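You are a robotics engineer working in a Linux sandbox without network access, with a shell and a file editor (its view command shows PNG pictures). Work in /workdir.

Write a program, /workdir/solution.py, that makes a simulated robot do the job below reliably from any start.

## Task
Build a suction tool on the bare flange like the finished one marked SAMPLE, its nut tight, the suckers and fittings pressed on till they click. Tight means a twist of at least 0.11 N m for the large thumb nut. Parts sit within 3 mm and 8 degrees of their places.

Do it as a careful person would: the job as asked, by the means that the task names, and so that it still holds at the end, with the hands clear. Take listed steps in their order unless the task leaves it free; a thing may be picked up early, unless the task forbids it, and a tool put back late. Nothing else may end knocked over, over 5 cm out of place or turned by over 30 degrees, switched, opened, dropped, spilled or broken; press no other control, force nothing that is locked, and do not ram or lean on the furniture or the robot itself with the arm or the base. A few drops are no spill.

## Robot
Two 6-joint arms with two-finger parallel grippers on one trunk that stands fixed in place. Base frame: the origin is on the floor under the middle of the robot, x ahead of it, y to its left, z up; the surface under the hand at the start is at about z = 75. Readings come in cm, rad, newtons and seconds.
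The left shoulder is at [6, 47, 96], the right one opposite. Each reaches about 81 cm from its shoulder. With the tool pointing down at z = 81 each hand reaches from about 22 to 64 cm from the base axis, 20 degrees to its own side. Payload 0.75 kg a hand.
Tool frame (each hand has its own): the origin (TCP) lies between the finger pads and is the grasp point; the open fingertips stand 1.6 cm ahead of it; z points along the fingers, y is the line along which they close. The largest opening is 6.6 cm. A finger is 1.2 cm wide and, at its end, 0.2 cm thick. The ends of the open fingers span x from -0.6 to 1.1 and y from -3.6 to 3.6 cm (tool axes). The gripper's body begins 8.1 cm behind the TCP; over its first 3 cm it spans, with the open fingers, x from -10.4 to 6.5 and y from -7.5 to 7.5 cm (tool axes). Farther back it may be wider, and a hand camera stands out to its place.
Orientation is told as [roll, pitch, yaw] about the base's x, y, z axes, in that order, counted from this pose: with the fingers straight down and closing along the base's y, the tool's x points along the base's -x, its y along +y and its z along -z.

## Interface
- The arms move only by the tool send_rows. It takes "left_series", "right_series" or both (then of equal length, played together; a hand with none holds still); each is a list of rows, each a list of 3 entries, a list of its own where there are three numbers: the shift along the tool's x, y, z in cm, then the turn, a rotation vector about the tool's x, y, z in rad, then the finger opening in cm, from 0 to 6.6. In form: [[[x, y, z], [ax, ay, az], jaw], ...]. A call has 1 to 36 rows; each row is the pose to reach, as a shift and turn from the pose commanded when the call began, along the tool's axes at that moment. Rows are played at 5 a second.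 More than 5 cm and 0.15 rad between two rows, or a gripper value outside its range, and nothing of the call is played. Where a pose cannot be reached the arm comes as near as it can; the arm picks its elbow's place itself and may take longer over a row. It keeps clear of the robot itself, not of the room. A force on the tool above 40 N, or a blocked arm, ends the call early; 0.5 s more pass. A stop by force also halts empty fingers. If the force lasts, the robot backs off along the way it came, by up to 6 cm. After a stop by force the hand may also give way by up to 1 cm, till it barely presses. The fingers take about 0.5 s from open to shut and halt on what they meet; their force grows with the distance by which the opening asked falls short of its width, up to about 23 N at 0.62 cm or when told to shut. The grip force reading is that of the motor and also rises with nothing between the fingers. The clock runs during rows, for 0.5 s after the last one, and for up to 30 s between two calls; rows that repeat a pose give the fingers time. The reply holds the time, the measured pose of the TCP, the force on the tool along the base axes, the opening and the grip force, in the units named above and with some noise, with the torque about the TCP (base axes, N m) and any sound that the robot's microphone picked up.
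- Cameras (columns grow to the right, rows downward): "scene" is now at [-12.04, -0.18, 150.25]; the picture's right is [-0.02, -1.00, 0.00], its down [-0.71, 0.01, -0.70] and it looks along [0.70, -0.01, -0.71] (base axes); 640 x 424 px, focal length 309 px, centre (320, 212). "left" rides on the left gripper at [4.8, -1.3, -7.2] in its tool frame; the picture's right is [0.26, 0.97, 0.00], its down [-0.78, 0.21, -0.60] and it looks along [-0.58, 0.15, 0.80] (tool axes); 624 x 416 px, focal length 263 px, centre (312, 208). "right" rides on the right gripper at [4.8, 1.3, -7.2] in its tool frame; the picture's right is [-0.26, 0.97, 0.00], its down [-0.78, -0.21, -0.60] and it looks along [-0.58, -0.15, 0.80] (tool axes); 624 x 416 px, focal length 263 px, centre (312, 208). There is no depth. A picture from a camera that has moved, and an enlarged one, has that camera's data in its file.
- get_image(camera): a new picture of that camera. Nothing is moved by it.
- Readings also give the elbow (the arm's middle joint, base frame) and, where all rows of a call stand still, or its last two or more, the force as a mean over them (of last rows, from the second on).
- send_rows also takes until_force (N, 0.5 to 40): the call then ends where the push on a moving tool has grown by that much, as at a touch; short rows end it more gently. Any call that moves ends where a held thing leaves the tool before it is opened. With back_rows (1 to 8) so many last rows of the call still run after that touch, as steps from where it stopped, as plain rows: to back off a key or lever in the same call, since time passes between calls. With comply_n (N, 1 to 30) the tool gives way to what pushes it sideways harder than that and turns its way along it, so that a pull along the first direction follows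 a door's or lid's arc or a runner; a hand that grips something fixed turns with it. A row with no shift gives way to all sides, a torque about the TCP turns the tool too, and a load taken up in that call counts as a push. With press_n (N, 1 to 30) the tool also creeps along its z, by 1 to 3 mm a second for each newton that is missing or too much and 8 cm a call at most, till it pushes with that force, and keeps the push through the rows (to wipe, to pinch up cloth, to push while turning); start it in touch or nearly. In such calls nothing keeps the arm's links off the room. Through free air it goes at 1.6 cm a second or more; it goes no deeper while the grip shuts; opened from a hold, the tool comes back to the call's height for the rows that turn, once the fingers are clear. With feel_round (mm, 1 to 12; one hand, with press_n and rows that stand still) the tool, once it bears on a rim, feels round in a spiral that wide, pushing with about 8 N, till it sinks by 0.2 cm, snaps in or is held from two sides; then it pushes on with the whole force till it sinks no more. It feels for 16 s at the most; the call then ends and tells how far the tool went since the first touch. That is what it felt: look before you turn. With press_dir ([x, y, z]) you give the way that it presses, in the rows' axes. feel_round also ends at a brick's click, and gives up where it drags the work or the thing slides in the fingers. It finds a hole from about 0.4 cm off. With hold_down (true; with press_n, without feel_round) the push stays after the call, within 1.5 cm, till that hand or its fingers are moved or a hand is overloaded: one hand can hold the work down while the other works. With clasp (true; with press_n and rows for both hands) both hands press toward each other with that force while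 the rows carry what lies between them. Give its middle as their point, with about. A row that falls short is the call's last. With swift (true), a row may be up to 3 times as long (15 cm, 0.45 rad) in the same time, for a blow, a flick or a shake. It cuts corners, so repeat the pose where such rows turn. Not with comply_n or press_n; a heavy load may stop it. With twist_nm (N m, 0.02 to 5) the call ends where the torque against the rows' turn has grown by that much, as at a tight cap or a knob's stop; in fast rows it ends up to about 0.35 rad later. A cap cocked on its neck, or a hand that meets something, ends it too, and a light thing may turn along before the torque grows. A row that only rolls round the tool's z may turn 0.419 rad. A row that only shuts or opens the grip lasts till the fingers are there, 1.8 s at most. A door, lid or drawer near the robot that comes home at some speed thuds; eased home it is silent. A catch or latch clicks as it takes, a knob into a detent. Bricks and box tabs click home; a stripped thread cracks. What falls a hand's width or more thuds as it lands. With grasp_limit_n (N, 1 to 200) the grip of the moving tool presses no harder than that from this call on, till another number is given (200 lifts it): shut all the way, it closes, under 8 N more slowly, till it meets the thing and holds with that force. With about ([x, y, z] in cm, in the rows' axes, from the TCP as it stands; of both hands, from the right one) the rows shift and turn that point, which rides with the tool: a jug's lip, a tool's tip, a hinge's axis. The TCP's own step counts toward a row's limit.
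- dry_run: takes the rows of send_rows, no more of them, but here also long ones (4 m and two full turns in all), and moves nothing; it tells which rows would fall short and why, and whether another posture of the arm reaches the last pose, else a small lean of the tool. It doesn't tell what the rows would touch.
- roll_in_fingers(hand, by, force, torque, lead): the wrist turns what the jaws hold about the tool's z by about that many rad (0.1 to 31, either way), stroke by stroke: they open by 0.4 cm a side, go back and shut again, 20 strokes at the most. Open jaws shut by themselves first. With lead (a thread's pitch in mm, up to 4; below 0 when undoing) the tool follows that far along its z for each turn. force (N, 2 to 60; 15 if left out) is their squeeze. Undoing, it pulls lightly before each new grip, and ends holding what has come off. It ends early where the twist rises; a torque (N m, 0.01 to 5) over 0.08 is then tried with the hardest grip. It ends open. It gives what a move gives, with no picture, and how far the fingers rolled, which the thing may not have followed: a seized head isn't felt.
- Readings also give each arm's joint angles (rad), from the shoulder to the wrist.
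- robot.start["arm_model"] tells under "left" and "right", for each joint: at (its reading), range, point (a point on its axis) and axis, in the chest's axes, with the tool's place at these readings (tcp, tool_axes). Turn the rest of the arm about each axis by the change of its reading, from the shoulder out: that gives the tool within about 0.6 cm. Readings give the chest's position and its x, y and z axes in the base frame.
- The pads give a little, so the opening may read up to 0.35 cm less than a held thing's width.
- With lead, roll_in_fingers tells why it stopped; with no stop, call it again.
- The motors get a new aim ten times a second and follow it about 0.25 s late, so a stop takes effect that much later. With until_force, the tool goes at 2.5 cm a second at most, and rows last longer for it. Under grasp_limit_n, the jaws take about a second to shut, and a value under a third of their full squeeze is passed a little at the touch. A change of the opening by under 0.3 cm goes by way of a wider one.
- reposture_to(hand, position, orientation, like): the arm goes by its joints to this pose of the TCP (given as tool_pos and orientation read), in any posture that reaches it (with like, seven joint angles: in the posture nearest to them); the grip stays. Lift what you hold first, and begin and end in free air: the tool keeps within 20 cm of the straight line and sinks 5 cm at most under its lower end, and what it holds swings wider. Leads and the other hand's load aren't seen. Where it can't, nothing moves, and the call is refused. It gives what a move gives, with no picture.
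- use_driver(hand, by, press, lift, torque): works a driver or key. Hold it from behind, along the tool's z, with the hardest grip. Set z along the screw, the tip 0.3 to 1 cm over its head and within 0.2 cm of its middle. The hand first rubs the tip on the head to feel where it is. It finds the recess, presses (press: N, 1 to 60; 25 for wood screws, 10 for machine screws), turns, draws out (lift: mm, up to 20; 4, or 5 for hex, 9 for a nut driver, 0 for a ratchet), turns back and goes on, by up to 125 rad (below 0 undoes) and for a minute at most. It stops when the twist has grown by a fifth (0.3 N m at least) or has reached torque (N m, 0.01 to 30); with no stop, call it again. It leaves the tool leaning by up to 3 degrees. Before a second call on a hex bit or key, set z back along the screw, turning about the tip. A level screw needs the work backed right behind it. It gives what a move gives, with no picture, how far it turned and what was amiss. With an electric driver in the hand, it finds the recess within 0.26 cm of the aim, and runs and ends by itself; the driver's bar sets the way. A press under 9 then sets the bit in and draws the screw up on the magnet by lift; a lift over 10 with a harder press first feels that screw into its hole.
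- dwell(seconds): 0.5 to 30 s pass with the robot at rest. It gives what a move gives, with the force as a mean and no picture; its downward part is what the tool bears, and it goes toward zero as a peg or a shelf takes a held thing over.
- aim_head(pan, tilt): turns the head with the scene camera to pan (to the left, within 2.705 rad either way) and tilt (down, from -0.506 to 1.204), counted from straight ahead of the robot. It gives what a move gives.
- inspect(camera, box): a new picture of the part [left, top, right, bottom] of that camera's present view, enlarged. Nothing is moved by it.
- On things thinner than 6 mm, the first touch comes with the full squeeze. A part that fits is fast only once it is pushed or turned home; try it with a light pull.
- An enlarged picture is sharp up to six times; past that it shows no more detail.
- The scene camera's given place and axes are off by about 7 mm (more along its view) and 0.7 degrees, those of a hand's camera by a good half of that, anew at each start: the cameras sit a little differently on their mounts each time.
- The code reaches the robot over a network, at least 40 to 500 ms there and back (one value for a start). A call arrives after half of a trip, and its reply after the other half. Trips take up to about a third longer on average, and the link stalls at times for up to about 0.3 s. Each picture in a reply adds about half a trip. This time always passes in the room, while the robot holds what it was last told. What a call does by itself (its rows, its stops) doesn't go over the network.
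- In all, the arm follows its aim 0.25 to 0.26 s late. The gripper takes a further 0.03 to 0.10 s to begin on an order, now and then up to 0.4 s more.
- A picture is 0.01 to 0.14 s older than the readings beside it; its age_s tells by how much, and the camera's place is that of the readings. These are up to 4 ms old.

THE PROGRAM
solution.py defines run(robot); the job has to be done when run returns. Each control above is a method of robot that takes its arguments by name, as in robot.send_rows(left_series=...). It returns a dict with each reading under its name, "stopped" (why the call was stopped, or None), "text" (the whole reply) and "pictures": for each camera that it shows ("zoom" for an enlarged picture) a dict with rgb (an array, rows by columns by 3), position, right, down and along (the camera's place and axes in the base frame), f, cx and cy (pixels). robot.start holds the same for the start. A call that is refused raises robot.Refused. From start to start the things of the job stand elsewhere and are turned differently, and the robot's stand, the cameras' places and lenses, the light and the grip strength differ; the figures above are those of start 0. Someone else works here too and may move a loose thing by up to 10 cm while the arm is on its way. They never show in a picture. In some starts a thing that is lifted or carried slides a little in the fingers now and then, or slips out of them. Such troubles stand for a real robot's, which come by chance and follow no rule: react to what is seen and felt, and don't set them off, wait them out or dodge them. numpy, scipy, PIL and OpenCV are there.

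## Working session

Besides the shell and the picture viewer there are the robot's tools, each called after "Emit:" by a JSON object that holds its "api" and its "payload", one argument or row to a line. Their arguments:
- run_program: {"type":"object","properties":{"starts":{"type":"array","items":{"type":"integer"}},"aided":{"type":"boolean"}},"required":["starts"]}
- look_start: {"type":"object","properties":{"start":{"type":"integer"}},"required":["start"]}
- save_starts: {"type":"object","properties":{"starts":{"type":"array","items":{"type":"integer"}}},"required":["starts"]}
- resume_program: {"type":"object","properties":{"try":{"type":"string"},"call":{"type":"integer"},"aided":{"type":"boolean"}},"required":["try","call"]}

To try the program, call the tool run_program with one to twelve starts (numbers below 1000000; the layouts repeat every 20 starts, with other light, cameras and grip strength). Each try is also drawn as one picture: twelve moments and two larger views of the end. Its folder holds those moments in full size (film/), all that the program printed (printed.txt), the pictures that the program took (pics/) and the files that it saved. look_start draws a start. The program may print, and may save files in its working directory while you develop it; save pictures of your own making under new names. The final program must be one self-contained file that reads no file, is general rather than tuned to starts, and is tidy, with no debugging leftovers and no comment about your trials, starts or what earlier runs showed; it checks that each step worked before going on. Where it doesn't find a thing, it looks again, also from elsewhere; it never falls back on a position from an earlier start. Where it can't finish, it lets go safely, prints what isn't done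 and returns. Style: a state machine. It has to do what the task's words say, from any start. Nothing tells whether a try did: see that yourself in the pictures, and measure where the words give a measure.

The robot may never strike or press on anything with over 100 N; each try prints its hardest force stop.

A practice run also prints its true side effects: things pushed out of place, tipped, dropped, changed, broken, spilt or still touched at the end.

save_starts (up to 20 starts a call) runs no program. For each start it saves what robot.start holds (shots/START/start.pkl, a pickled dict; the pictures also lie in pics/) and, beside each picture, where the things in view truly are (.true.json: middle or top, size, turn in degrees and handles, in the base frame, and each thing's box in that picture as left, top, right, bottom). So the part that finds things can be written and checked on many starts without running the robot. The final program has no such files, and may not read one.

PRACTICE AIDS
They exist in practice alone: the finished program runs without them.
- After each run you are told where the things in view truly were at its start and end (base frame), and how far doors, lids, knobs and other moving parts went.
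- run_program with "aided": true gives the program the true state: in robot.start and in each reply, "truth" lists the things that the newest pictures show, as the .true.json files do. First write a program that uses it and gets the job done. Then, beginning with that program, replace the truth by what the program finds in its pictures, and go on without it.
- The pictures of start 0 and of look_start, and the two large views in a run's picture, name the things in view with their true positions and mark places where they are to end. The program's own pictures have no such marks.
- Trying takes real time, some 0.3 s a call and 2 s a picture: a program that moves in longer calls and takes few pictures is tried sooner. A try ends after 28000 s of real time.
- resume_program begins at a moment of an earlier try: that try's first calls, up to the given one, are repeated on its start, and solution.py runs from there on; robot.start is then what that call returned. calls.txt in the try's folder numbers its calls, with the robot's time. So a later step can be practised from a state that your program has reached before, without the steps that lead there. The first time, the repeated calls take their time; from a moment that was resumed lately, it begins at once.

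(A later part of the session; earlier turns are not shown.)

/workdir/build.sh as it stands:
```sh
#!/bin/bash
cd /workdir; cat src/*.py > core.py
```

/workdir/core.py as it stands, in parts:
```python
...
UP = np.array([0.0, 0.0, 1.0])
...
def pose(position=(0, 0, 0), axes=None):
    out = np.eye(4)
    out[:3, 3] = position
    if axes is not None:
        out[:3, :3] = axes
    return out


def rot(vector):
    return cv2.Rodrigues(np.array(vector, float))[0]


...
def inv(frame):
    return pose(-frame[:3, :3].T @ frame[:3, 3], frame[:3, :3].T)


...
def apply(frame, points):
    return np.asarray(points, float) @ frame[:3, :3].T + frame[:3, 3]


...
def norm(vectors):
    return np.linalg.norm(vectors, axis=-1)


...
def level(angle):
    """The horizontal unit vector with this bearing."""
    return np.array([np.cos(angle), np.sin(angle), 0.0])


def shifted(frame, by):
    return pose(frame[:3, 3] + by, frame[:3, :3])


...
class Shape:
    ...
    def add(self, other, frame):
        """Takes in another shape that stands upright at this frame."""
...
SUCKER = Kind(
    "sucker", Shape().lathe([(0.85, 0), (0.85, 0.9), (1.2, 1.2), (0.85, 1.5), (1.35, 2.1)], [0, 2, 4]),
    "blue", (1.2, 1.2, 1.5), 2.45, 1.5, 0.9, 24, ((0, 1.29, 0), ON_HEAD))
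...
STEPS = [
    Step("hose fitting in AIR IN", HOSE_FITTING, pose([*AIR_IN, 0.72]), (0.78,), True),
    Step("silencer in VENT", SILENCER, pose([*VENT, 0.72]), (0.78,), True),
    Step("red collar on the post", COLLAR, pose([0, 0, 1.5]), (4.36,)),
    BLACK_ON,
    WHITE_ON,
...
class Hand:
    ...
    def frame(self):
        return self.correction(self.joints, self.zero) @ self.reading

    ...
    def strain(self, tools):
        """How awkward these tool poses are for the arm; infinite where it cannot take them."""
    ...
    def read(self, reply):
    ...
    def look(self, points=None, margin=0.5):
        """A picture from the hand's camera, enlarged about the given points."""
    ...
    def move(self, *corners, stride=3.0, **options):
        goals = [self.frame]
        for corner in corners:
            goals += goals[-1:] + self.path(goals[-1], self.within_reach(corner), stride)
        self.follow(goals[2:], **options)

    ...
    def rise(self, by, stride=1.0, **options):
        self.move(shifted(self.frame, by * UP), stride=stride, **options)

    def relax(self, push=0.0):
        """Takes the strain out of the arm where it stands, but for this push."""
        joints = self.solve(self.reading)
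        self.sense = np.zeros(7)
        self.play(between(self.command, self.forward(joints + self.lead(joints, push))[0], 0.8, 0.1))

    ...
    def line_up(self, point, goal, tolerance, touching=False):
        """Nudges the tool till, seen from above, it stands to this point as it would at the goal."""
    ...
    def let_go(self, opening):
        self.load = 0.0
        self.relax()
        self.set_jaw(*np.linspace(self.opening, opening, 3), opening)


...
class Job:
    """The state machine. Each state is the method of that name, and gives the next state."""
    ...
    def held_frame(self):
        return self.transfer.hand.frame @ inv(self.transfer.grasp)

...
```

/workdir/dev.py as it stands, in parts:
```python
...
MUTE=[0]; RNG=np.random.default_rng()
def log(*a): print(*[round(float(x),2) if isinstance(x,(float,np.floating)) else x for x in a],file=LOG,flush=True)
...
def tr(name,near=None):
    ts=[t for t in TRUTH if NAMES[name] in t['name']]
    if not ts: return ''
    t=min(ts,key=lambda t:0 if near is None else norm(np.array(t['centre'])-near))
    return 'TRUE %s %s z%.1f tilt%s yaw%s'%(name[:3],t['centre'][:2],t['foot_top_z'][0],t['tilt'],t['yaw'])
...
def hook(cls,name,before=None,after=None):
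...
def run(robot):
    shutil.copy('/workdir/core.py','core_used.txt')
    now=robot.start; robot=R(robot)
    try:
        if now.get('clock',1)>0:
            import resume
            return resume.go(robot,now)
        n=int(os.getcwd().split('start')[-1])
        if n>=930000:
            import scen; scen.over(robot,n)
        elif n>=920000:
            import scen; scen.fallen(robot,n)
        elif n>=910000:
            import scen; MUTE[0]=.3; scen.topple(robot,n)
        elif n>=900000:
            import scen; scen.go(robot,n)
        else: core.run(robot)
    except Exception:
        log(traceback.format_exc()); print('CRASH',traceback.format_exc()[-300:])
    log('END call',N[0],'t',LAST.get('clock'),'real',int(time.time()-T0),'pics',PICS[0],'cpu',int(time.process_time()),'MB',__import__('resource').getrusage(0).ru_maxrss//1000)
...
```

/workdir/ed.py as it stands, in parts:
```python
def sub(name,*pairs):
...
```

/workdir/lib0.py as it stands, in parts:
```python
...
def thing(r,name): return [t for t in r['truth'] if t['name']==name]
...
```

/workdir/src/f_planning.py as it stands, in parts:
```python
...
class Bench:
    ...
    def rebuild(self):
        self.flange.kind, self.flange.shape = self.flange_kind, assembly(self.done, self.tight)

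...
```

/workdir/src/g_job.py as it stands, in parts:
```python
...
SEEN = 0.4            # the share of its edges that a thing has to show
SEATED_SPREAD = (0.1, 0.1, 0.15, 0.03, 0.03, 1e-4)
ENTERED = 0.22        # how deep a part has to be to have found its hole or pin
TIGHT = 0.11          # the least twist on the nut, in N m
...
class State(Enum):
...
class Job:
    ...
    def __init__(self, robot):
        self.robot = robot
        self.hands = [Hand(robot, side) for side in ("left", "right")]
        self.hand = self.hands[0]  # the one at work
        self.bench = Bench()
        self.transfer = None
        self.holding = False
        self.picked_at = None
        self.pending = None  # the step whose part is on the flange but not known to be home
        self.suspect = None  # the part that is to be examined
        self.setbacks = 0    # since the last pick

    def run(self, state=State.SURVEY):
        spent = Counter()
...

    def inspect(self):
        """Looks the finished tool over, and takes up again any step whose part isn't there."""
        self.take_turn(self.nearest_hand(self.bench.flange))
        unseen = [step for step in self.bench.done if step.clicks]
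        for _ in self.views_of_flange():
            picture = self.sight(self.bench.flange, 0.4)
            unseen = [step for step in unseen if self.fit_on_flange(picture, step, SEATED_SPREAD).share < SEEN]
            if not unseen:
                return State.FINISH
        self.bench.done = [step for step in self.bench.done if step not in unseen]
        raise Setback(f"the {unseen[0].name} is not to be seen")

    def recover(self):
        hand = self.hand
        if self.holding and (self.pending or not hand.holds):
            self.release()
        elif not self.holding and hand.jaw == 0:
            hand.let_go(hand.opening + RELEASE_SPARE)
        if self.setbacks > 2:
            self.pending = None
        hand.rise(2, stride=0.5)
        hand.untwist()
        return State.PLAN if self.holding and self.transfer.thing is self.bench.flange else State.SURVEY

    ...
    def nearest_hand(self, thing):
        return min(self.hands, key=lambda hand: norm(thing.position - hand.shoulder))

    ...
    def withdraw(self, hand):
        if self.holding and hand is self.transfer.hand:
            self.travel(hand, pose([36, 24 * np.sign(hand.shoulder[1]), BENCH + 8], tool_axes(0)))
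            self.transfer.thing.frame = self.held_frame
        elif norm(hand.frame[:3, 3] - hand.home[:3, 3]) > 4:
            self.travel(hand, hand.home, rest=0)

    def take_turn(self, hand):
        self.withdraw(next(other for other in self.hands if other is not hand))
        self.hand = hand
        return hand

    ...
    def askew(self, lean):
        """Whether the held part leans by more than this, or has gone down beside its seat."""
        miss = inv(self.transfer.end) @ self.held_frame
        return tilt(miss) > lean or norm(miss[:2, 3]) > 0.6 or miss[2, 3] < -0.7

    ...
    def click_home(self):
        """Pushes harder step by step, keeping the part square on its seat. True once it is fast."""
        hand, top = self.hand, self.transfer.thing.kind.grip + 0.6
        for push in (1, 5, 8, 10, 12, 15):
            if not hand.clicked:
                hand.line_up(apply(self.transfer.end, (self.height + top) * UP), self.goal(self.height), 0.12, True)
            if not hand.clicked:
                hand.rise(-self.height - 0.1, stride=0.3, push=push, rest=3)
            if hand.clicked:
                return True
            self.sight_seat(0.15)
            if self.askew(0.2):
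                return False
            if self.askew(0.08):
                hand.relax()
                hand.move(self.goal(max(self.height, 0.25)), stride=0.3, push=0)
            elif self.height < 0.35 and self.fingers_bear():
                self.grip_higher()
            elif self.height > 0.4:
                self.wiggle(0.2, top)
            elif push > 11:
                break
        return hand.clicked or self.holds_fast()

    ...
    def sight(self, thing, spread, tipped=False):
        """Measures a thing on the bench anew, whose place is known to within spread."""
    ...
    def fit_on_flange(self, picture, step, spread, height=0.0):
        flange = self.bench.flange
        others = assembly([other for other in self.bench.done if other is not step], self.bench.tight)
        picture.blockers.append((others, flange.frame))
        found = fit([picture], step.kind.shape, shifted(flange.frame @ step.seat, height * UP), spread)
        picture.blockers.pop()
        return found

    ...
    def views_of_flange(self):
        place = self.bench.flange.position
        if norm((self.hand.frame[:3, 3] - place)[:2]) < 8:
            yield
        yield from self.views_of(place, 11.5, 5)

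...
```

```bash
cd /workdir && cat ed.py && python3 - <<'E'
from ed import sub
sub('g',
'''        thing.frame = self.held_frame
        hand.let_go(thing.kind.width + 0.6)
        hand.rise(0.3)
''','''        thing.frame, goal = self.held_frame, shifted(hand.frame, 0.35 * UP)
        hand.let_go(thing.kind.width + 0.6)
        hand.move(goal, stride=0.3)
        hand.line_up(apply(goal, FINGERTIP), goal, 0.08)
''',
'''            if self.askew(0.2):
                return False
''','''            if self.askew(0.4 if self.height < 0.35 else 0.2):
                return False
''',
('    def inspect(self):','    def recover(self):'),
'''    def inspect(self):
        """Looks the finished tool over, and takes up again any step whose part isn't there or leans."""
        flange = self.bench.flange
        self.take_turn(self.nearest_hand(flange))
        leans = {step: [] for step in self.bench.done if step.clicks}
        for _ in self.views_of_flange():
            picture = self.sight(flange, 0.4)
            for step in leans:
                found = self.fit_on_flange(picture, step, [0.05, 0.05, 0.06, 0.15, 0.15, 1e-4])
                if found.share > SEEN:
                    leans[step].append((inv(flange.frame) @ found.frame)[:2, 2])
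        for step, seen in leans.items():
            if not seen or step.kind is SUCKER and norm(np.mean(seen, 0)) > 0.1 + 0.03 * self.redone[step]:
                print(f"INSPECT: the {step.name} does not look right")
                self.bench.done.remove(step)
                self.bench.rebuild()
                self.redone[step] += 1
                self.pending = step
                return State.CHECK
        return State.FINISH

''',
'SEATED_SPREAD = (0.1, 0.1, 0.15, 0.03, 0.03, 1e-4)\n','',
'''        self.setbacks = 0    # since the last pick
''','''        self.setbacks = 0    # since the last pick
        self.redone = Counter()
''')
E
grep -n "SEATED_SPREAD" src/*; sed -n '/def inspect/,/def finish/p' src/g_job.py | head -30; cat src/f_planning.py
```

```text
def sub(name,*pairs):
    import glob
    p=glob.glob(f'/workdir/src/{name}_*.py')[0]; s=open(p).read()
    for a,b in zip(pairs[::2],pairs[1::2]):
        if isinstance(a,tuple):
            i=s.index(a[0]); j=s.index(a[1],i+len(a[0])); s=s[:i]+b+s[j:]
        else:
            assert a in s,a; s=s.replace(a,b)
    open(p,'w').write(s)
    def inspect(self):
        """Looks the finished tool over, and takes up again any step whose part isn't there or leans."""
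        flange = self.bench.flange
        self.take_turn(self.nearest_hand(flange))
        leans = {step: [] for step in self.bench.done if step.clicks}
        for _ in self.views_of_flange():
            picture = self.sight(flange, 0.4)
            for step in leans:
                found = self.fit_on_flange(picture, step, [0.05, 0.05, 0.06, 0.15, 0.15, 1e-4])
                if found.share > SEEN:
                    leans[step].append((inv(flange.frame) @ found.frame)[:2, 2])
        for step, seen in leans.items():
            if not seen or step.kind is SUCKER and norm(np.mean(seen, 0)) > 0.1 + 0.03 * self.redone[step]:
                print(f"INSPECT: the {step.name} does not look right")
                self.bench.done.remove(step)
                self.bench.rebuild()
                self.redone[step] += 1
                self.pending = step
                return State.CHECK
        return State.FINISH

    def recover(self):
        hand = self.hand
        if self.holding and (self.pending or not hand.holds):
            self.release()
        elif not self.holding and hand.jaw == 0:
            hand.let_go(hand.opening + RELEASE_SPARE)
        if self.setbacks > 2:
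            self.pending = None
        hand.rise(2, stride=0.5)
# ---------------------------------------------------------------- planning

class Relief:
    """How high things stand over each cell of the bench, grown sideways by several margins."""

    MARGINS = (0.0, 0.2, 0.4, 0.8, 1.6)

    def __init__(self, bodies=(), heights=None):
        if heights is None:
            heights = np.zeros((round((FAR - NEAR) / CELL), round(2 * SIDE / CELL)), np.float32)
        solids = [apply(frame, corners) for shape, frame in bodies for corners in shape.solids]
        for corners in sorted(solids, key=lambda corners: corners[:, 2].max()):
            cv2.fillConvexPoly(heights, cv2.convexHull(self.cells(corners)), corners[:, 2].max() - BENCH)
        self.heights = heights
        self.layers = np.dstack([cv2.dilate(heights, disc(margin / CELL)) for margin in self.MARGINS])
        self.layers[self.layers == 0] = -np.inf

    @staticmethod
    def cells(points):
        return np.int32(([SIDE, FAR] - points[..., 1::-1]) / CELL)

    def overlap(self, points):
        """For each set of points and each margin, how far the points would have to rise to be clear."""
        cells = self.cells(points).clip(0, np.array(self.layers.shape[1::-1]) - 1)
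        return (self.layers[cells[..., 1], cells[..., 0]] - np.float32(points[..., 2:] - BENCH)).max(-2)

    def crowding(self, points, costs, steep=0.0):
        """For each set of points, the cost of the narrowest margin that it breaks; more beside something steep."""
        overlap = self.overlap(points)
        return np.where(overlap > -0.5 * np.array(self.MARGINS), costs * (1 + steep * (overlap > 1)), 0).max(-1)


class Bench:
    """What is known about the things on the bench, and how far the tool is built."""

    SEARCH_ORDER = (BLACK_ARM, WHITE_ARM, COLLAR, SUCKER, HOSE_FITTING, SILENCER, NUT)
    ROBOT = (ROBOT_DECK, pose([0.8, 0, 0.8]))  # with the distance that the arms keep from it

    def __init__(self):
        self.flange, self.sample, self.loose = None, None, []
        self.done, self.tight = [], False
        self.clutter = Relief()
        self.flange_was = None  # its pose before the last survey
        self.mirages = []       # parts that a closer look did not bear out

    @property
    def next_steps(self):
        left = [step for step in STEPS if step not in self.done]
        return [step for step in left if step.kind is left[0].kind]

    @property
    def missing(self):
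        """The kind of thing that is needed next but hasn't been found."""
        if self.flange is None:
            return FLANGE
        return next((step.kind for step in self.next_steps if not self.parts(step.kind)), None)

    def parts(self, kind):
        return [thing for thing in self.loose if thing.kind is kind]

    def bodies(self, without=None):
        things = [thing for thing in (self.flange, *self.loose) if thing not in (None, without)]
        return [(thing.shape, thing.frame) for thing in things] + [(SAMPLE, self.sample)] * (self.sample is not None)

    def relief(self, without=None):
        return Relief(self.bodies(without) + [self.ROBOT])

    def take_stock(self, survey):
        """Looks in the survey for whatever isn't known yet."""
        for body in self.bodies():
            survey.note(*body)
        if self.sample is None:
            self.sample = survey.find_sample()
        if self.flange is None:
            self.flange = survey.find_flange(self.flange_kind, assembly(self.done, self.tight), self.flange_was)
        for kind in self.SEARCH_ORDER:
            missing = sum(step.kind is kind and step not in self.done for step in STEPS) - len(self.parts(kind))
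            if missing > 0:
                self.loose += survey.find_parts(kind, missing, [one.middle for one in self.mirages if one.kind is kind])

    def gap_to_plate(self, point):
        """How far a point lies beside the flange's plate, seen from above; less than zero over it."""
        return (abs(apply(inv(self.flange.frame), point)[:2]) - PLATE[0]).max()

    def rests_near(self, kind, place, yaw):
        """Poses in which a part may rest at a place, on the bench or on the flange, each with its spread."""
        gap = self.gap_to_plate(place)
        for frames, turn in kind.ways_to_rest(place, yaw):
            for frame in frames:
                yield shifted(frame, PLATE_TOP * (gap < 0) * UP), np.array([0.7, 0.7, 0.06, 0.004, 0.004, turn])
                if abs(gap) < kind.face[0]:
                    yield shifted(frame, UP), np.array([0.7, 0.7, 0.6, 0.15, 0.15, max(turn, 0.12)])

    def search_flange(self, picture):
        """Looks for the missing part on the flange's plate and close around it."""
        kind, fits = self.missing, []
        picture.blockers.append((self.flange.shape, self.flange.frame))
        for place in apply(self.flange.frame, grid(*PLATE[0] + 1, 2.6)):
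            for yaw in [0] if kind.round else np.arange(8) * np.pi / 8:
                fits += [fit([picture], kind.shape, frame, spread, pose(apply(frame, kind.middle)), 1)
                         for frame, spread in self.rests_near(kind, place, yaw) if kind.round or tilt(frame) < 0.5]
        for found in sorted(fits, key=lambda one: -one.matched * one.share):
            thing = Thing(kind, kind.shape, found.frame, True)
            if found.share > 0.5 and all(norm(thing.middle - other.middle) > 1.2 for other in self.mirages):
                self.loose.append(thing)
                return

    def best_rest(self, thing, pictures):
        """The pose of a part that matches two pictures best, after the share of its edges that match."""
        rests = [(thing.frame, np.array([0.5, 0.5, 0.06, 0.004, 0.004, 0.06])),
                 *self.rests_near(thing.kind, thing.middle, bearing(thing.frame[:3, 0]))]
        options = []
        for frame, spread in rests:
            first = fit(pictures[:1], thing.shape, frame, spread)
            second = fit(pictures[1:], thing.shape, first.frame, np.maximum(spread / 3, [0, 0, 0.06, 0, 0, 0]))
            share = (first.matched + second.matched) / max(first.seen + second.seen, 60)
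            options.append((share - 0.5 * spread[3], second.frame))
        return max(options, key=lambda option: option[0])

    @property
    def flange_kind(self):
        return FLANGE_WITH_NUT if self.tight else FLANGE

    def rebuild(self):
        self.flange.kind, self.flange.shape = self.flange_kind, assembly(self.done, self.tight)

    def free_spots(self, thing, work_place, count):
        """Poses with room for the thing and the fingers, far apart and as near to both arms as can be."""
        room = grid(*thing.shape.corners[:, :2].max(0) + ([1.6, 1.6] if thing.kind.round else [0.8, 1.8]), 1.5)
        spots = grid(13, 24, 1.0) + [39, 0, BENCH]
        relief = Relief(self.bodies(thing) + [(assembly(STEPS), work_place), self.ROBOT])
        for yaw in [0] if thing.kind.round else np.arange(8) * np.pi / 8:
            points = spots[:, None] + room @ rot(-yaw * UP)
            costs = (relief.crowding(points, (np.inf, 4, 3, 2, 1)) + self.clutter.crowding(points, (30, 4, 3, 2, 1))
                     + 0.4 * norm(spots[:, :2] - [33, 0]))
            for _ in range(count):
                if np.isfinite(costs.min()):
                    spot = spots[costs.argmin()]
                    costs[norm(spots - spot) < 6] = np.inf
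                    yield on_bench(spot, yaw)

    def work_place(self, hands, hemmed):
        """Where to build: upright under both hands, and away from parts that the flange now hems in.

        Gives the flange's pose there (None to leave it where it is) and the parts that are in the way.
        """
        here = levelled(self.flange.frame)
        frames = np.array([here] + [on_bench(spot, bearing(here[:3, 0]) + turn) for turn in (0, 0.4, -0.4)
                                    for spot in np.mgrid[28:49:1.0, -14:15:1.0].reshape(2, -1).T])
        moving = np.arange(len(frames)) > 0
        near, far = np.sort([norm(frames[:, :2, 3] - hand.shoulder[:2]) for hand in hands], 0)
        plate = apply_each(frames, grid(*PLATE[0], 1.8))
        costs = (100 * (near > np.where(moving, 56.0, 57.3)) + np.interp(far, [53, 58, 61, 72], [0, 1.5, 8, 14])
                 + 7 * ramp(frames[:, 0, 3], 35, 25) ** 2
                 + moving * ((12 if self.done else 2.5) + 0.03 * norm(frames[:, :3, 3] - here[:3, 3])
                             + norm(frames[:, :3, 0] - here[:3, 0]) + self.clutter.crowding(plate, (30, 9, 6, 3, 1))))
        pins = np.array([(rot(drift * UP) @ step.seat[:3, 3])[:2] for step in STEPS if step.carrier for drift in (0, -0.3)])
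        blocking = []
        for thing in self.loose:
            points = apply_each(np.linalg.inv(frames), apply(thing.frame, np.vstack(thing.shape.points)[::7]))[..., :2]
            gap = norm((abs(points) - PLATE[0]).clip(min=0)).min(1)
            blocks = moving & (gap < 1.3)
            if thing.kind in (NUT, SUCKER, WHITE_ARM):
                blocks |= norm(points[:, :, None] - pins).min((1, 2)) < np.where(moving, 3.2, 2.3)
            blocking.append(blocks)
            costs += np.where(blocks, 4, 0.4 * moving * ramp(gap, 2.5, 1.3)) + 60 * (thing in hemmed) * ramp(gap, 5, 3)
        best = costs.argmin()
        return frames[best] if best else None, [thing for thing, blocks in zip(self.loose, blocking) if blocks[best]]


@dataclass
class Transfer:
    """How a thing gets from one pose to another."""

    cost: float
    thing: Thing
    hand: Hand
    grasp: np.ndarray   # the tool in the thing's frame
    width: float        # of the thing in this grasp
    start: np.ndarray
    end: np.ndarray
    step: Step = None   # the step that it does, unless it only puts the thing down


class Planner:
    """Chooses the hand and the grasp for one thing. A thing that is held keeps those of its transfer."""

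    DETOUR = 6.0  # the cost of putting the thing down and picking it up again

    def __init__(self, bench, hands, thing, holding=None):
        self.bench, self.thing, self.kind = bench, thing, thing.kind
        if holding:
            self.hands, self.grasps, self.width = [holding.hand], holding.grasp[None], holding.width
        elif thing.upright or self.kind.round:
            self.hands, self.grasps, self.width = hands, self.kind.grasps, self.kind.width
        else:
            self.hands, self.grasps, self.width = hands, EDGE_GRASPS, ARM_THICKNESS
        self.by_edge = self.width != self.kind.width
        self.relief = bench.relief(thing)
        self.at_start = np.zeros((1, 1, 1)) if holding else self.costs(thing.frame, PICK_SPARE)

    def costs(self, frame, spare, facing=None):
        """What it costs to hold the thing at this frame, by hand, symmetry and grasp."""
        tools = frame @ self.kind.symmetries[:, None] @ self.grasps
        costs = np.array([hand.strain(tools) for hand in self.hands])
        if self.by_edge:
            costs += 12 * abs(self.grasps[:, 1, 1])
        else:
            costs += np.where(abs(tools[..., 2, 1]) > 0.4, np.inf, (tools[..., 2, 1] / 0.15) ** 2)
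        usable = np.isfinite(costs).any(0)
        points = apply_each(tools[usable], gripper_points(self.width + spare))
        lowest = points[..., 2].min(1, initial=np.inf) - apply(frame, self.thing.shape.corners)[:, 2].min()
        costs[:, usable] += (self.relief.crowding(points, (np.inf, 7, 3.5, 1.0, 0.2), steep=2)
                             + self.bench.clutter.crowding(points, (5, 3, 2, 1, 0.3)) + 20 * ramp(lowest, 0.15, -0.3))
        if facing is not None:
            off_middle = norm(apply_each(self.grasps, FINGERTIP[None])[:, 0, :2])
            costs += 0.1 * tools[..., :2, 0] @ (facing - frame[:3, 3])[:2] + 20 * ramp(off_middle, 0.7, 4)
        return costs

    def link(self, at_start, start, at_end, end, step=None):
        total = at_start.min(1) + at_end.min(1)
        hand, grasp = np.unravel_index(total.argmin(), total.shape)
        first, last = (self.kind.symmetries[costs[hand, :, grasp].argmin()] for costs in (at_start, at_end))
        return Transfer(total.min(), self.thing, self.hands[hand], self.grasps[grasp], self.width,
                        start @ first, end @ last, step)

    def to_frame(self, frame):
        return self.link(self.at_start, self.thing.frame, self.costs(frame, RELEASE_SPARE), frame)

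    def in_place(self, step):
        """Takes hold of a part that is already on its way into its seat."""
        costs = self.costs(self.thing.frame, PICK_SPARE, self.bench.flange.position).clip(max=1e3)
        return self.link(costs, self.thing.frame, costs, self.thing.frame, step)

    def to_seat(self, step, flange, start=None):
        seat = flange @ step.seat
        origin = (self.at_start, self.thing.frame) if start is None else (self.costs(start, PICK_SPARE), start)
        return self.link(*origin, self.costs(seat, RELEASE_SPARE, flange[:3, 3]), seat, step)

    def to_free_spot(self, hands, flange):
        """Puts the thing where it is out of the way and easy to take to its seat, standing if that can be."""
        step = next(step for step in STEPS if step.kind is self.kind and step not in self.bench.done)
        onward, options = Planner(self.bench, hands, self.thing), []
        for spot in self.bench.free_spots(self.thing, flange, 4):
            frames = [spot]
            if self.by_edge:
                frames = [self.kind.resting(apply(flat, [0, -1.4, 0]), spin(flat), TIPPING)
                          for flat in spot @ self.kind.symmetries]
            elif not self.thing.upright:
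                frames += [self.kind.resting(spot[:3, 3], yaw, ON_SIDE) for yaw in np.arange(6) * np.pi / 3]
            for frame in frames:
                options.append(self.to_frame(frame))
                options[-1].cost += self.DETOUR + min(onward.to_seat(step, flange, frame).cost, 30 + 10 * tilt(frame))
        if not options:
            raise Setback(f"there is no room for the {self.kind.name}")
        return min(options, key=lambda transfer: transfer.cost)
```

```bash
cd /workdir && python3 - <<'E'
from ed import sub
sub('g',
('    def inspect(self):','    def recover(self):'),
'''    def inspect(self):
        """Looks the finished tool over, and takes up again any step whose part isn't there or leans."""
        bench = self.bench
        self.take_turn(self.nearest_hand(bench.flange))
        sightings = {step: [] for step in bench.done if step.clicks}
        for _ in self.views_of_flange():
            picture = self.sight(bench.flange, 0.4)
            for step, fits in sightings.items():
                lean = 0.15 if step.kind is SUCKER else 0.02
                fits.append(self.fit_on_flange(picture, step, [0.06, 0.06, 0.07, lean, lean, 1e-4]))
        for step, fits in sightings.items():
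            weights = [one.matched * (one.share > SEEN) for one in fits]
            lean = norm(np.average([one.frame[:2, 2] for one in fits], 0, weights)) if any(weights) else np.inf
            if lean > 0.1 + 0.03 * self.redone[step]:
                print(f"INSPECT: the {step.name} does not look right")
                bench.done.remove(step)
                bench.rebuild()
                self.redone[step] += 1
                self.pending = step
                return State.CHECK
        return State.FINISH

''')
E
./build.sh; tail -12 dev.py; sed -n 1,200p scen.py | head -70
```

```text
            import scen; scen.fallen(robot,n)
        elif n>=910000:
            import scen; MUTE[0]=.3; scen.topple(robot,n)
        elif n>=900000:
            import scen; scen.go(robot,n)
        else: core.run(robot)
    except Exception:
        log(traceback.format_exc()); print('CRASH',traceback.format_exc()[-300:])
    log('END call',N[0],'t',LAST.get('clock'),'real',int(time.time()-T0),'pics',PICS[0],'cpu',int(time.process_time()),'MB',__import__('resource').getrusage(0).ru_maxrss//1000)
def resumed(robot,now,folder,ck):
    robot.start=rec.load('/workdir/runs/'+folder)[0][2]; N[0]=int(ck.split('_')[0])
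    return load_job(f'/workdir/runs/{folder}/ck/{ck}.pkl',robot)
"""dev only: drops the parts on purpose, then runs the job"""
from dev import *
def go(robot,n):
    rng=np.random.default_rng(n); j=Job(robot); j.survey()
    if j.bench.missing: j.search()
    j.calibrate(); j.calibrate()
    for t in sorted(j.bench.loose,key=lambda t:t.position[1]):
        try:
            p=Planner(j.bench,j.hands,t); spots=list(j.bench.free_spots(t,j.bench.flange.frame,3))
            j.transfer=min([p.to_frame(f) for f in spots if f[0,3]>29]+[p.to_frame(t.frame)],key=lambda x:x.cost)
            if j.transfer.cost>5: continue
            j.pick(); h=j.hand; j.travel(h,j.goal(rng.uniform(3,7)))
            f=h.frame; tip=apply(f,FINGERTIP); axis=level(h.toward(tip)) if t.kind.round else j.held_frame[:3,0]
            gs=[tool_at(tip,rot(axis*a)@f[:3,:3]) for a in rng.uniform(.2,.5)*rng.permutation([1,-1])]
            g=min(gs,key=lambda g:float(h.strain(g))>1e3)
            if h.strain(g)<1e3: h.move(g)
            h.set_jaw(t.kind.width+1.5,t.kind.width+1.5,6); j.holding=False; h.look(); h.set_jaw(6); log('DROP',N[0],tr(t.kind.name,tip))
            t.frame=j.transfer.end
        except Setback as e: log('DROPFAIL',e); j.recover()
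    j.run()

def topple(robot,n):
    rng=np.random.default_rng(n); j=Job(robot); seen=set(); plan=Job.plan
    def myplan(j):
        st=plan(j); b=j.bench
        if st is not State.PICK or not j.transfer.step or len(b.done) in seen: return st
        seen.add(len(b.done)); t=j.transfer.thing; k=t.kind; keep=j.transfer
        if k is SUCKER and rng.random()<.4 or k is NUT and rng.random()<.5: return st
        p=Planner(b,j.hands,t); rel=b.relief(t)
        for _ in range(300):
            at=t.position+rng.uniform(3,10)*level(rng.uniform(0,6.3))
            f=k.resting(at,rng.uniform(0,6.3),(ON_SIDE if k is NUT else k.rests[0]) if k.round else (0,0,0)); pts=apply(f,np.vstack(k.shape.points))
            if rel.overlap(pts)[4]<0 and b.clutter.overlap(pts)[4]<0 and pts[:,0].min()>28:
                j.transfer=p.to_frame(f); h=j.transfer.hand
                if j.transfer.cost<12 and (k.round or abs(f[:3,0]@level(h.toward(at)))<.2 and norm((at-h.shoulder)[:2])>50): break
        else:
            j.transfer=keep; return st
        log('PRINT',N[0],'TOPPLE',k.name); j.pick(); h=j.hand
        if k.round:
            j.transfer=j.plan_for_held(); j.put_down()
            if ON_HEAD in k.rests and rng.random()<(.7 if k is NUT else .3):
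                j.transfer=Planner(b,j.hands,t).to_frame(k.resting(at,0,ON_HEAD))
                if j.transfer.cost<25: j.pick(); j.transfer=j.plan_for_held(); j.put_down()
        else:
            j.travel(h,j.goal(9)); f=h.frame; tip=apply(f,FINGERTIP); ax=j.held_frame[:3,0]; ax=ax*np.sign(ax@level(h.toward(tip)-np.pi/2))
            j.travel(h,tool_at(tip-3*UP,rot(ax*1.4)@f[:3,:3])); h.set_jaw(4,5,6.6,6.6); j.holding=False
            h.move(shifted(h.frame,-3*h.frame[:3,2]+UP)); h.rise(6)
        j.setbacks=1; return State.SURVEY
    Job.plan=myplan; j.run()

def truth_of(kind,near):
    return min([t for t in TRUTH if NAMES[kind.name] in t['name']],key=lambda t:norm(np.array(t['centre'])-near),default=None)
def fallen(robot,n):
    """topples the cross arms again and again"""
    rng=np.random.default_rng(n); j=Job(robot); plan=Job.plan; left=[5]; core.PATIENCE=250
    def myplan(j):
        st=plan(j); b=j.bench
        if st is not State.PICK: return st
        f=[t for t in b.loose if not t.kind.round and not t.upright]
        if f and f[0].doubtful: j.suspect=f[0]; return State.EXAMINE
        if f:
            j.transfer=Planner(b,j.hands,f[0]).to_free_spot(j.hands,b.flange.frame)
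            if not np.isfinite(j.transfer.cost): log('PRINT',N[0],'INFEASIBLE'); return State.FINISH
            return st
        if not left[0]: return State.FINISH
        left[0]-=1; ts=b.parts([BLACK_ARM,WHITE_ARM][left[0]%2])
        if not ts: log('PRINT',N[0],'LOST ARM'); return State.FINISH
        t=ts[0]; k=t.kind; p=Planner(b,j.hands,t); rel=b.relief(t); best=None
        for _ in range(400):
            at=np.array([rng.uniform(32,48),rng.uniform(-28,28),75]); h=j.hands[int(at[1]<0)]
```

```bash
cd /workdir && cat >> scen.py <<'E'

def leaning(robot,n):
    """leaves each sucker leaning at first"""
    rng=np.random.default_rng(n); up=Job.set_upright; seen=set(); MUTE[0]=.2
    def my(j):
        up(j); s=j.transfer.step
        if s in seen: return
        seen.add(s); h=j.hand; a=rng.uniform(.15,.33)
        for _ in range(20):
            pv=pose(apply(j.held_frame,.3*UP)); g=pv@pose(axes=rot(a*level(rng.uniform(0,6.3))))@inv(pv)@h.frame
            if h.strain(g)<1e3: break
        h.move(g,stride=.3,push=2); h.relax(2); h.look(); log('PRINT',N[0],'LEANED',int(np.degrees(a)),tr('sucker',j.held_frame[:3,3]+UP)[-20:])
    Job.set_upright=my
    hook(Job,'inspect',after=lambda r,j:log('PRINT',N[0],'inspected',r.name,[tr('sucker',apply(j.bench.flange.frame@s.seat,UP)).split('tilt')[-1].split()[0] for s in STEPS[6:]]))
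    core.run(robot)
E
python3 - <<'E'
s=open('/workdir/dev.py').read()
s=s.replace("        if n>=930000:","        if n>=940000:\n            import scen; scen.leaning(robot,n)\n        elif n>=930000:")
open('/workdir/dev.py','w').write(s)
E
cat sm.py | head -40
```

```text
import sys,glob,re
for d in sorted(sum([glob.glob(f'/workdir/runs/{a}*') for a in sys.argv[1:]],[])):
    out=[]; w=0; L=open(d+'/dev.txt').read().split('\n'); ns=0; tw=""; oor=0
    for l in L:
        m=re.match(r'== (SEAT|PUT_DOWN|TIP_BACK) call (\d+).* (left|right) (\w+).* cost (\S+) lean (\d+)',l)
        if m: out.append(' %s:%s%s%s(%.0f/%s)'%(m[2],m[3][0].upper(),m[4][:3],dict(S='',P='>',T='^')[m[1][0]],abs(float(m[5])),m[6]))
        if 'wiggle' in l: out.append('w')
        if ' anew ' in l: out.append('G')
        if 'stroke' in l: ns+=1
        if ' nip ' in l: tw+=' '+l.split()[2]
        if l.startswith('PRINT') and 'is built' not in l: out.append('\n   '+l[6:110]+'\n   ')
        if '!!' in l and 'out of reach' in l:
            oor+=1
            if oor<3: out.append(' [OOR %s]'%l.split()[1])
        elif '!!' in l and "{'heard': 'snap'}" not in l: out.append('\n   '+l.strip()[:120]+'\n   ')
        if l.startswith('Traceback'): out.append(' CRASH')
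        if l.startswith('END'): out.append((' nut %d/%s '%(ns,tw) if ns else ' ')+' '.join(l.split()[:7])+(' OOR %d'%oor if oor else ''))
    print(d.split('/')[-1],''.join(out).replace('\n   \n','\n'))
```

Emit:
{"api": "run_program", "payload": {
  "starts": [940001,940002,940003,940004],
  "aided": true
}}

```text
start 940001: the program ran to its end; ended at 792 s after 630 calls; force stops 0; side effects: none; picture: runs/032_start940001/film.png
truly, at the start (base frame, cm): bare tool flange middle [38.6, -0.3, 78.9], turned 17.0 degrees; red collar middle [37.0, 12.3, 76.2], turned -177.0 degrees; black cross arm middle [44.1, 14.6, 76.6], turned 101.0 degrees; white cross arm middle [23.9, 1.8, 76.1], turned -110.0 degrees; large thumb nut middle [29.4, -21.3, 75.7], turned 166.0 degrees; black hose fitting middle [38.3, -28.0, 76.2], turned -63.0 degrees; brass silencer middle [26.2, -27.1, 76.3], turned -22.0 degrees; blue sucker middle [33.5, 18.5, 76.1], turned 143.0 degrees; blue sucker middle [32.0, 11.1, 76.1], turned -173.0 degrees; blue sucker middle [24.8, -13.6, 76.1], turned -31.0 degrees; blue sucker middle [32.5, -16.4, 76.1], turned 20.0 degrees; short test block middle [50.0, -25.0, 78.7], turned -93.0 degrees; small wooden holder middle [39.5, -17.0, 75.5], turned -90.0 degrees; middle test block middle [58.0, -23.5, 79.5], turned -88.0 degrees; power switch middle [59.2, -33.2, 79.8], turned to 20.0 degrees (shut 0.0, open 20.0); down button middle [58.8, -37.7, 79.8], slid to -0.0 (shut 0.0, open 0.3)
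truly, at the end (base frame, cm): bare tool flange middle [36.1, -1.5, 78.9], turned -9.0 degrees; red collar middle [36.1, -1.5, 77.8], turned 113.0 degrees; black cross arm middle [36.1, -1.5, 80.6], turned -8.0 degrees; white cross arm middle [36.1, -1.5, 81.1], turned 80.0 degrees; large thumb nut middle [36.1, -1.5, 81.7], turned 157.0 degrees; black hose fitting middle [32.1, -3.9, 77.1], turned -58.0 degrees; brass silencer middle [39.2, -5.0, 77.1], turned 88.0 degrees; blue sucker middle [37.1, 4.0, 82.5], turned 104.0 degrees; blue sucker middle [30.7, -0.7, 82.6], turned -137.0 degrees; blue sucker middle [41.7, -2.4, 82.6], turned 164.0 degrees; blue sucker middle [35.1, -7.1, 82.6], turned 58.0 degrees; usb stick middle [46.4, -56.7, 75.4], turned -20.0 degrees; short test block middle [50.0, -25.0, 78.7], turned -93.0 degrees; speed dial middle [59.2, -45.3, 80.4], turned to 70.0 degrees (shut 0.0, open 70.0); probe button middle [59.1, -41.0, 79.8], slid to -0.0 (shut 0.0, open 0.3); down button middle [58.8, -37.7, 79.8], slid to -0.0 (shut 0.0, open 0.3)
truly, parts that move: power switch turns from 0 (shut) to 20 (open) degrees: 20 at the start, 20 to 20 on the way, 20 at the end; down button slides from 0 (shut) to 3 (open) mm: -0 at the start, -0 to -0 on the way, -0 at the end; speed dial turns from 0 (shut) to 70 (open) degrees: 70 at the start, 70 to 70 on the way, 70 at the end; probe button slides from 0 (shut) to 3 (open) mm: -0 at the start, -0 to -0 on the way, -0 at the end; parts scale tare button slides from 0 (shut) to 2 (open) mm: -0 at the start, -0 to -0 on the way, -0 at the end

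start 940002: the program ran to its end; ended at 837 s after 470 calls; force stops 0; side effects: st nut on the floor; picture: runs/032_start940002/film.png
truly, at the start (base frame, cm): bare tool flange middle [43.0, 8.6, 78.9], turned -88.0 degrees; red collar middle [29.9, 10.0, 76.2], turned -12.0 degrees; black cross arm middle [36.7, 26.5, 76.6], turned 178.0 degrees; white cross arm middle [34.4, -2.5, 76.1], turned -82.0 degrees; large thumb nut middle [28.5, -6.6, 75.7], turned 151.0 degrees; black hose fitting middle [44.5, -1.3, 76.2], turned 12.0 degrees; brass silencer middle [34.5, 11.7, 76.3], turned -170.0 degrees; blue sucker middle [24.7, 15.2, 76.1], turned -80.0 degrees; blue sucker middle [32.5, 16.1, 76.1], turned 3.0 degrees; blue sucker middle [37.1, -15.2, 76.1], turned -98.0 degrees; blue sucker middle [32.7, -23.5, 76.1], turned 67.0 degrees; small wooden holder middle [44.5, -12.0, 75.5], turned -90.0 degrees; short test block middle [55.0, -20.0, 78.7], turned -93.0 degrees; middle test block middle [63.0, -18.5, 79.5], turned -88.0 degrees
truly, at the end (base frame, cm): bare tool flange middle [35.2, 1.2, 78.9], turned -90.0 degrees; red collar middle [35.3, 1.2, 77.8], turned -12.0 degrees; black cross arm middle [35.3, 1.2, 80.6], turned -90.0 degrees; white cross arm middle [35.2, 1.2, 81.1], turned -1.0 degrees; black hose fitting middle [32.2, 4.8, 77.1], turned -33.0 degrees; brass silencer middle [32.2, -2.4, 77.1], turned -124.0 degrees; blue sucker middle [41.8, 12.3, 76.1], turned -101.0 degrees; blue sucker middle [32.5, 16.1, 76.1], turned 3.0 degrees; blue sucker middle [37.1, -15.2, 76.1], turned -98.0 degrees; blue sucker middle [32.7, -23.5, 76.1], turned 67.0 degrees; usb stick middle [51.4, -51.7, 75.4],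 turned -20.0 degrees; speed dial middle [64.2, -40.3, 80.4], turned to 70.0 degrees (shut 0.0, open 70.0); short test block middle [55.0, -20.0, 78.7], turned -93.0 degrees; probe button middle [64.1, -36.0, 79.8], slid to -0.0 (shut 0.0, open 0.3); down button middle [63.7, -32.7, 79.8], slid to -0.0 (shut 0.0, open 0.3); small wooden holder middle [44.5, -12.0, 75.5], turned -90.0 degrees
truly, parts that move: speed dial turns from 0 (shut) to 70 (open) degrees: 70 at the start, 70 to 70 on the way, 70 at the end; probe button slides from 0 (shut) to 3 (open) mm: -0 at the start, -0 to -0 on the way, -0 at the end; down button slides from 0 (shut) to 3 (open) mm: -0 at the start, -0 to -0 on the way, -0 at the end; parts scale tare button slides from 0 (shut) to 2 (open) mm: -0 at the start, -0 to -0 on the way, -0 at the end; power switch turns from 0 (shut) to 20 (open) degrees: 20 at the start, 20 to 20 on the way, 20 at the end; up button slides from 0 (shut) to 3 (open) mm: -0 at the start, -0 to -0 on the way, -0 at the end; cycle button slides from 0 (shut) to 3 (open) mm: -0 at the start, -0 to -0 on the way, -0 at the end

start 940003: the program ran to its end; ended at 855 s after 681 calls; force stops 0; side effects: none; picture: runs/032_start940003/film.png
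truly, at the start (base frame, cm): bare tool flange middle [45.9, -9.7, 78.9], turned 109.0 degrees; red collar middle [27.9, -5.0, 76.2], turned 95.0 degrees; black cross arm middle [43.4, 20.6, 76.6], turned -77.0 degrees; white cross arm middle [29.6, -13.6, 76.1], turned 3.0 degrees; large thumb nut middle [37.2, 1.3, 75.7], turned -102.0 degrees; black hose fitting middle [31.6, -18.3, 76.2], turned 100.0 degrees; brass silencer middle [34.1, -37.3, 76.3], turned -145.0 degrees; blue sucker middle [36.8, 17.7, 76.1], turned 138.0 degrees; blue sucker middle [36.1, 11.6, 76.1], turned -90.0 degrees; blue sucker middle [45.7, 8.0, 76.1], turned 99.0 degrees; blue sucker middle [31.5, -27.6, 76.1], turned -175.0 degrees; small wooden holder middle [44.5, -22.0, 75.5], turned -90.0 degrees; short test block middle [55.0, -30.0, 78.7], turned -93.0 degrees; middle test block middle [63.0, -28.5, 79.5], turned -88.0 degrees
truly, at the end (base frame, cm): bare tool flange middle [35.1, -0.9, 78.9], turned 106.0 degrees; red collar middle [35.1, -0.9, 77.8], turned 124.0 degrees; black cross arm middle [35.1, -0.9, 80.6], turned -74.0 degrees; white cross arm middle [35.1, -0.9, 81.1], turned 16.0 degrees; large thumb nut middle [35.1, -0.9, 81.7], turned -116.0 degrees; black hose fitting middle [39.0, -3.6, 77.1], turned -170.0 degrees; brass silencer middle [37.1, 3.4, 77.1], turned 93.0 degrees; blue sucker middle [40.5, 0.7, 82.7], turned 6.0 degrees; blue sucker middle [29.7, -2.4, 82.5], turned 2.0 degrees; blue sucker middle [33.6, 4.5, 82.6], turned 119.0 degrees; blue sucker middle [36.7, -6.3, 82.6], turned -129.0 degrees; short test block middle [55.0, -30.0, 78.7], turned -93.0 degrees; small wooden holder middle [44.5, -22.0, 75.5], turned -90.0 degrees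; usb stick middle [51.4, -61.7, 75.4], turned -20.0 degrees; down button middle [63.7, -42.7, 79.8], slid to -0.0 (shut 0.0, open 0.3); probe button middle [64.1, -46.0, 79.8], slid to -0.0 (shut 0.0, open 0.3)
truly, parts that move: down button slides from 0 (shut) to 3 (open) mm: -0 at the start, -0 to -0 on the way, -0 at the end; probe button slides from 0 (shut) to 3 (open) mm: -0 at the start, -0 to -0 on the way, -0 at the end; parts scale tare button slides from 0 (shut) to 2 (open) mm: -0 at the start, -0 to -0 on the way, -0 at the end; power switch turns from 0 (shut) to 20 (open) degrees: 20 at the start, 20 to 20 on the way, 20 at the end

start 940004: the program ran to its end; ended at 783 s after 594 calls; force stops 0; side effects: none; picture: runs/032_start940004/film.png
truly, at the start (base frame, cm): bare tool flange middle [41.3, 5.1, 78.9], turned 36.0 degrees; red collar middle [33.9, 17.7, 76.2], turned -5.0 degrees; black cross arm middle [29.4, 33.1, 76.6], turned 138.0 degrees; white cross arm middle [25.8, -15.2, 76.1], turned -97.0 degrees; large thumb nut middle [22.9, 0.6, 75.7], turned 164.0 degrees; black hose fitting middle [23.0, 20.9, 76.2], turned -40.0 degrees; brass silencer middle [22.4, -5.6, 76.3], turned 114.0 degrees; blue sucker middle [45.4, 18.5, 76.1], turned 166.0 degrees; blue sucker middle [27.7, 21.7, 76.1], turned 84.0 degrees; blue sucker middle [21.8, 6.2, 76.1], turned 24.0 degrees; blue sucker middle [33.2, -5.3, 76.1], turned 161.0 degrees; small wooden holder middle [39.5, -7.0, 75.5], turned -90.0 degrees; short test block middle [50.0, -15.0, 78.7], turned -93.0 degrees; middle test block middle [58.0, -13.5, 79.5], turned -88.0 degrees; power switch middle [59.2, -23.2, 79.8], turned to 20.0 degrees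 (shut 0.0, open 20.0); down button middle [58.8, -27.7, 79.8], slid to -0.0 (shut 0.0, open 0.3)
truly, at the end (base frame, cm): bare tool flange middle [34.3, 7.0, 78.9], turned 33.0 degrees; red collar middle [34.2, 7.0, 77.8], turned -16.0 degrees; black cross arm middle [34.3, 7.0, 80.6], turned 34.0 degrees; white cross arm middle [34.3, 7.0, 81.1], turned 123.0 degrees; large thumb nut middle [34.3, 7.0, 81.7], turned -70.0 degrees; black hose fitting middle [32.9, 2.5, 77.1], turned -172.0 degrees; brass silencer middle [38.9, 6.4, 77.1], turned 137.0 degrees; blue sucker middle [38.9, 10.2, 82.5], turned 26.0 degrees; blue sucker middle [31.3, 11.7, 82.6], turned 73.0 degrees; blue sucker middle [37.3, 2.3, 82.5], turned -64.0 degrees; blue sucker middle [29.7, 3.8, 82.5], turned 162.0 degrees; usb stick middle [46.4, -46.7, 75.4], turned -20.0 degrees; speed dial middle [59.2, -35.3, 80.4], turned to 70.0 degrees (shut 0.0, open 70.0); probe button middle [59.1, -31.0, 79.8], slid to -0.0 (shut 0.0, open 0.3); down button middle [58.8, -27.7, 79.8], slid to -0.0 (shut 0.0, open 0.3); cycle button middle [62.0, -30.7, 79.8], slid to -0.0 (shut 0.0, open 0.3)
truly, parts that move: power switch turns from 0 (shut) to 20 (open) degrees: 20 at the start, 20 to 20 on the way, 20 at the end; down button slides from 0 (shut) to 3 (open) mm: -0 at the start, -0 to -0 on the way, -0 at the end; speed dial turns from 0 (shut) to 70 (open) degrees: 70 at the start, 70 to 70 on the way, 70 at the end; probe button slides from 0 (shut) to 3 (open) mm: -0 at the start, -0 to -0 on the way, -0 at the end; cycle button slides from 0 (shut) to 3 (open) mm: -0 at the start, -0 to -0 on the way, -0 at the end; parts scale tare button slides from 0 (shut) to 2 (open) mm: -0 at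 the start, -0 to -0 on the way, -0 at the end
```

```bash
cd /workdir && python3 sm.py 032 | cut -c1-200 | head -90
```

```text
032_start940001  44:Rhos(0/7)w 71:Rsil(0/7)
   85 MUTED
   106 pull test True
    121:Lred(1/10)w 154:Lbla(1/15)w 192:Lwhi>(0/7) 210:Lwhi(2/0)w 247:Rthu(0/5) 426:Rsuc(0/11)
   455 LEANED 10 81.1 tilt11 yaw164.0
    468:Lsuc(0/2)
   496 LEANED 15 1.2 tilt11 yaw-134.0
    508:Lsuc(0/4)
   532 LEANED 18 81.0 tilt13 yaw107.0
    545:Rsuc(0/1)
   572 LEANED 14 z80.9 tilt17 yaw59.0
   580 INSPECT: the first sucker on the white arm does not look right 0.68/124 0.57/71 0.83/77 0.70/51
   580 inspected CHECK ['6', '6', '5', '8']
    589:Lsuc(0/4)
   618 pull test True
   629 inspected FINISH ['5', '6', '1', '6']
    nut 7/ 0.28 END call 630 t 791.5 real 1553
032_start940002  45:Lwhi>(0/0) 62:Lfla>(0/0) 80:Rhos(4/8)w
   !! 97 {'heard': 'pop'}
   107 MUTED
    107:Lhos(0/1)
   132 pull test True
    144:Lsil(0/1)w 173:Lred(1/2) 198:Lbla(2/9)w 234:Lwhi(1/0)w 273:Rthu(0/6)
   !! 274 {'stopped': 'stopped in row 11 (right hand): the held thing left the tool; the commanded pose is now the measured
   274 SEAT: stopped in row 11 (right hand): the held thing left the tool; the commanded pose is now the me
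   !! 275 {'heard': 'thud'}
   304 examined SURVEY [ 60.27 -26.9 ] t90 [0.27 0.27 0.27] 
   317 examined PLAN [ 42.73 -10.43] t90 [0.42 0.4  0.38] 
   321 PICK: the thumb nut is not where it was seen 0.26/104 0.29/105
   335 examined SURVEY [ 61.76 -27.47] t90 [0.31 0.3  0.27] 
   348 examined PLAN [ 42.72 -10.39] t90 [0.42 0.38 0.38] 
   352 PICK: the thumb nut is not where it was seen 0.25/106 0.26/105
   366 examined SURVEY [43.62 -9.52] t90 [0.39 0.38 0.38] 
   388 examined SURVEY [ 62.06 -25.99] t90 [0.28 0.28 0.24] 
   401 examined SURVEY [ 56.53 -20.85] t90 [0.3  0.27 0.27] 
   416 examined PLAN [23.94 13.23] t90 [0.51 0.45 0.42] 
   421 PICK: the thumb nut is not where it was seen 0.21/103 0.36/31
   438 examined SURVEY [55.04 -0.35] t90 [0.24 0.22 0.21] 
   453 examined PLAN [24.02 13.24] t90 [0.57 0.55 0.34] 
    462:Lthu>(2/26)
   470 Not done: thumb nut on the stud, first sucker on the black arm, second sucker on the black arm, firs
    END call 470 t 837.1 real 1319
032_start940003  45:Lthu>(0/1) 64:Rfla>(0/7) 81:Rhos(0/0)w
   95 MUTED
   119 pull test True
    131:Rsil(1/6)w 157:Rred(1/1)w 191:Lbla(2/1)w 230:Rwhi(1/0) 263:Lthu(0/6)w 447:Lsuc(0/7)w
   467 MUTED
   488 pull test True
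   501 LEANED 16  z80.9 tilt18 yaw7.0
    513:Lsuc(0/2)
   535 LEANED 17 81.0 tilt13 yaw119.0
    547:Lsuc(0/1)
   567 LEANED 14  z81.0 tilt12 yaw3.0
    581:Rsuc(0/1)w
   601 MUTED
   619 pull test True
   625 LEANED 10 1.0 tilt12 yaw-129.0
   633 INSPECT: the second sucker on the black arm does not look right 0.73/136 0.19/6 0.82/72 0.79/100
   633 inspected CHECK ['5', '8', '6', '4']
    641:Rsuc(0/3)
   669 pull test True
   680 inspected FINISH ['5', '2', '5', '3']
    nut 7/ 0.3 END call 681 t 855.2 real 1736
032_start940004  45:Lfla>(0/1) 62:Lhos(0/1) 86:Lsil(0/6)www
   102 MUTED
   129 pull test True
    142:Lred(1/1)w 173:Lbla(1/8)w 211:Rwhi(2/8)w 251:Lthu(0/2)w 402:Rsuc(0/7)
   425 LEANED 13 81.0 tilt11 yaw-63.0
    438:Lsuc(0/1)
   457 LEANED 16 z80.9 tilt13 yaw24.0
    471:Rsuc(0/6)
   501 LEANED 9 z81.0 tilt9 yaw159.0
    514:Lsuc(0/2)
   533 LEANED 17 z80.9 tilt14 yaw72.0
   541 INSPECT: the first sucker on the black arm does not look right 0.84/125 0.84/83 0.86/124 0.95/56
   541 inspected CHECK ['6', '6', '8', '5']
    549:Lsuc(0/3)
   582 pull test True
   593 inspected FINISH ['1', '5', '6', '4']
    nut 7/ 0.16 END call 594 t 783.2 real 1517
```

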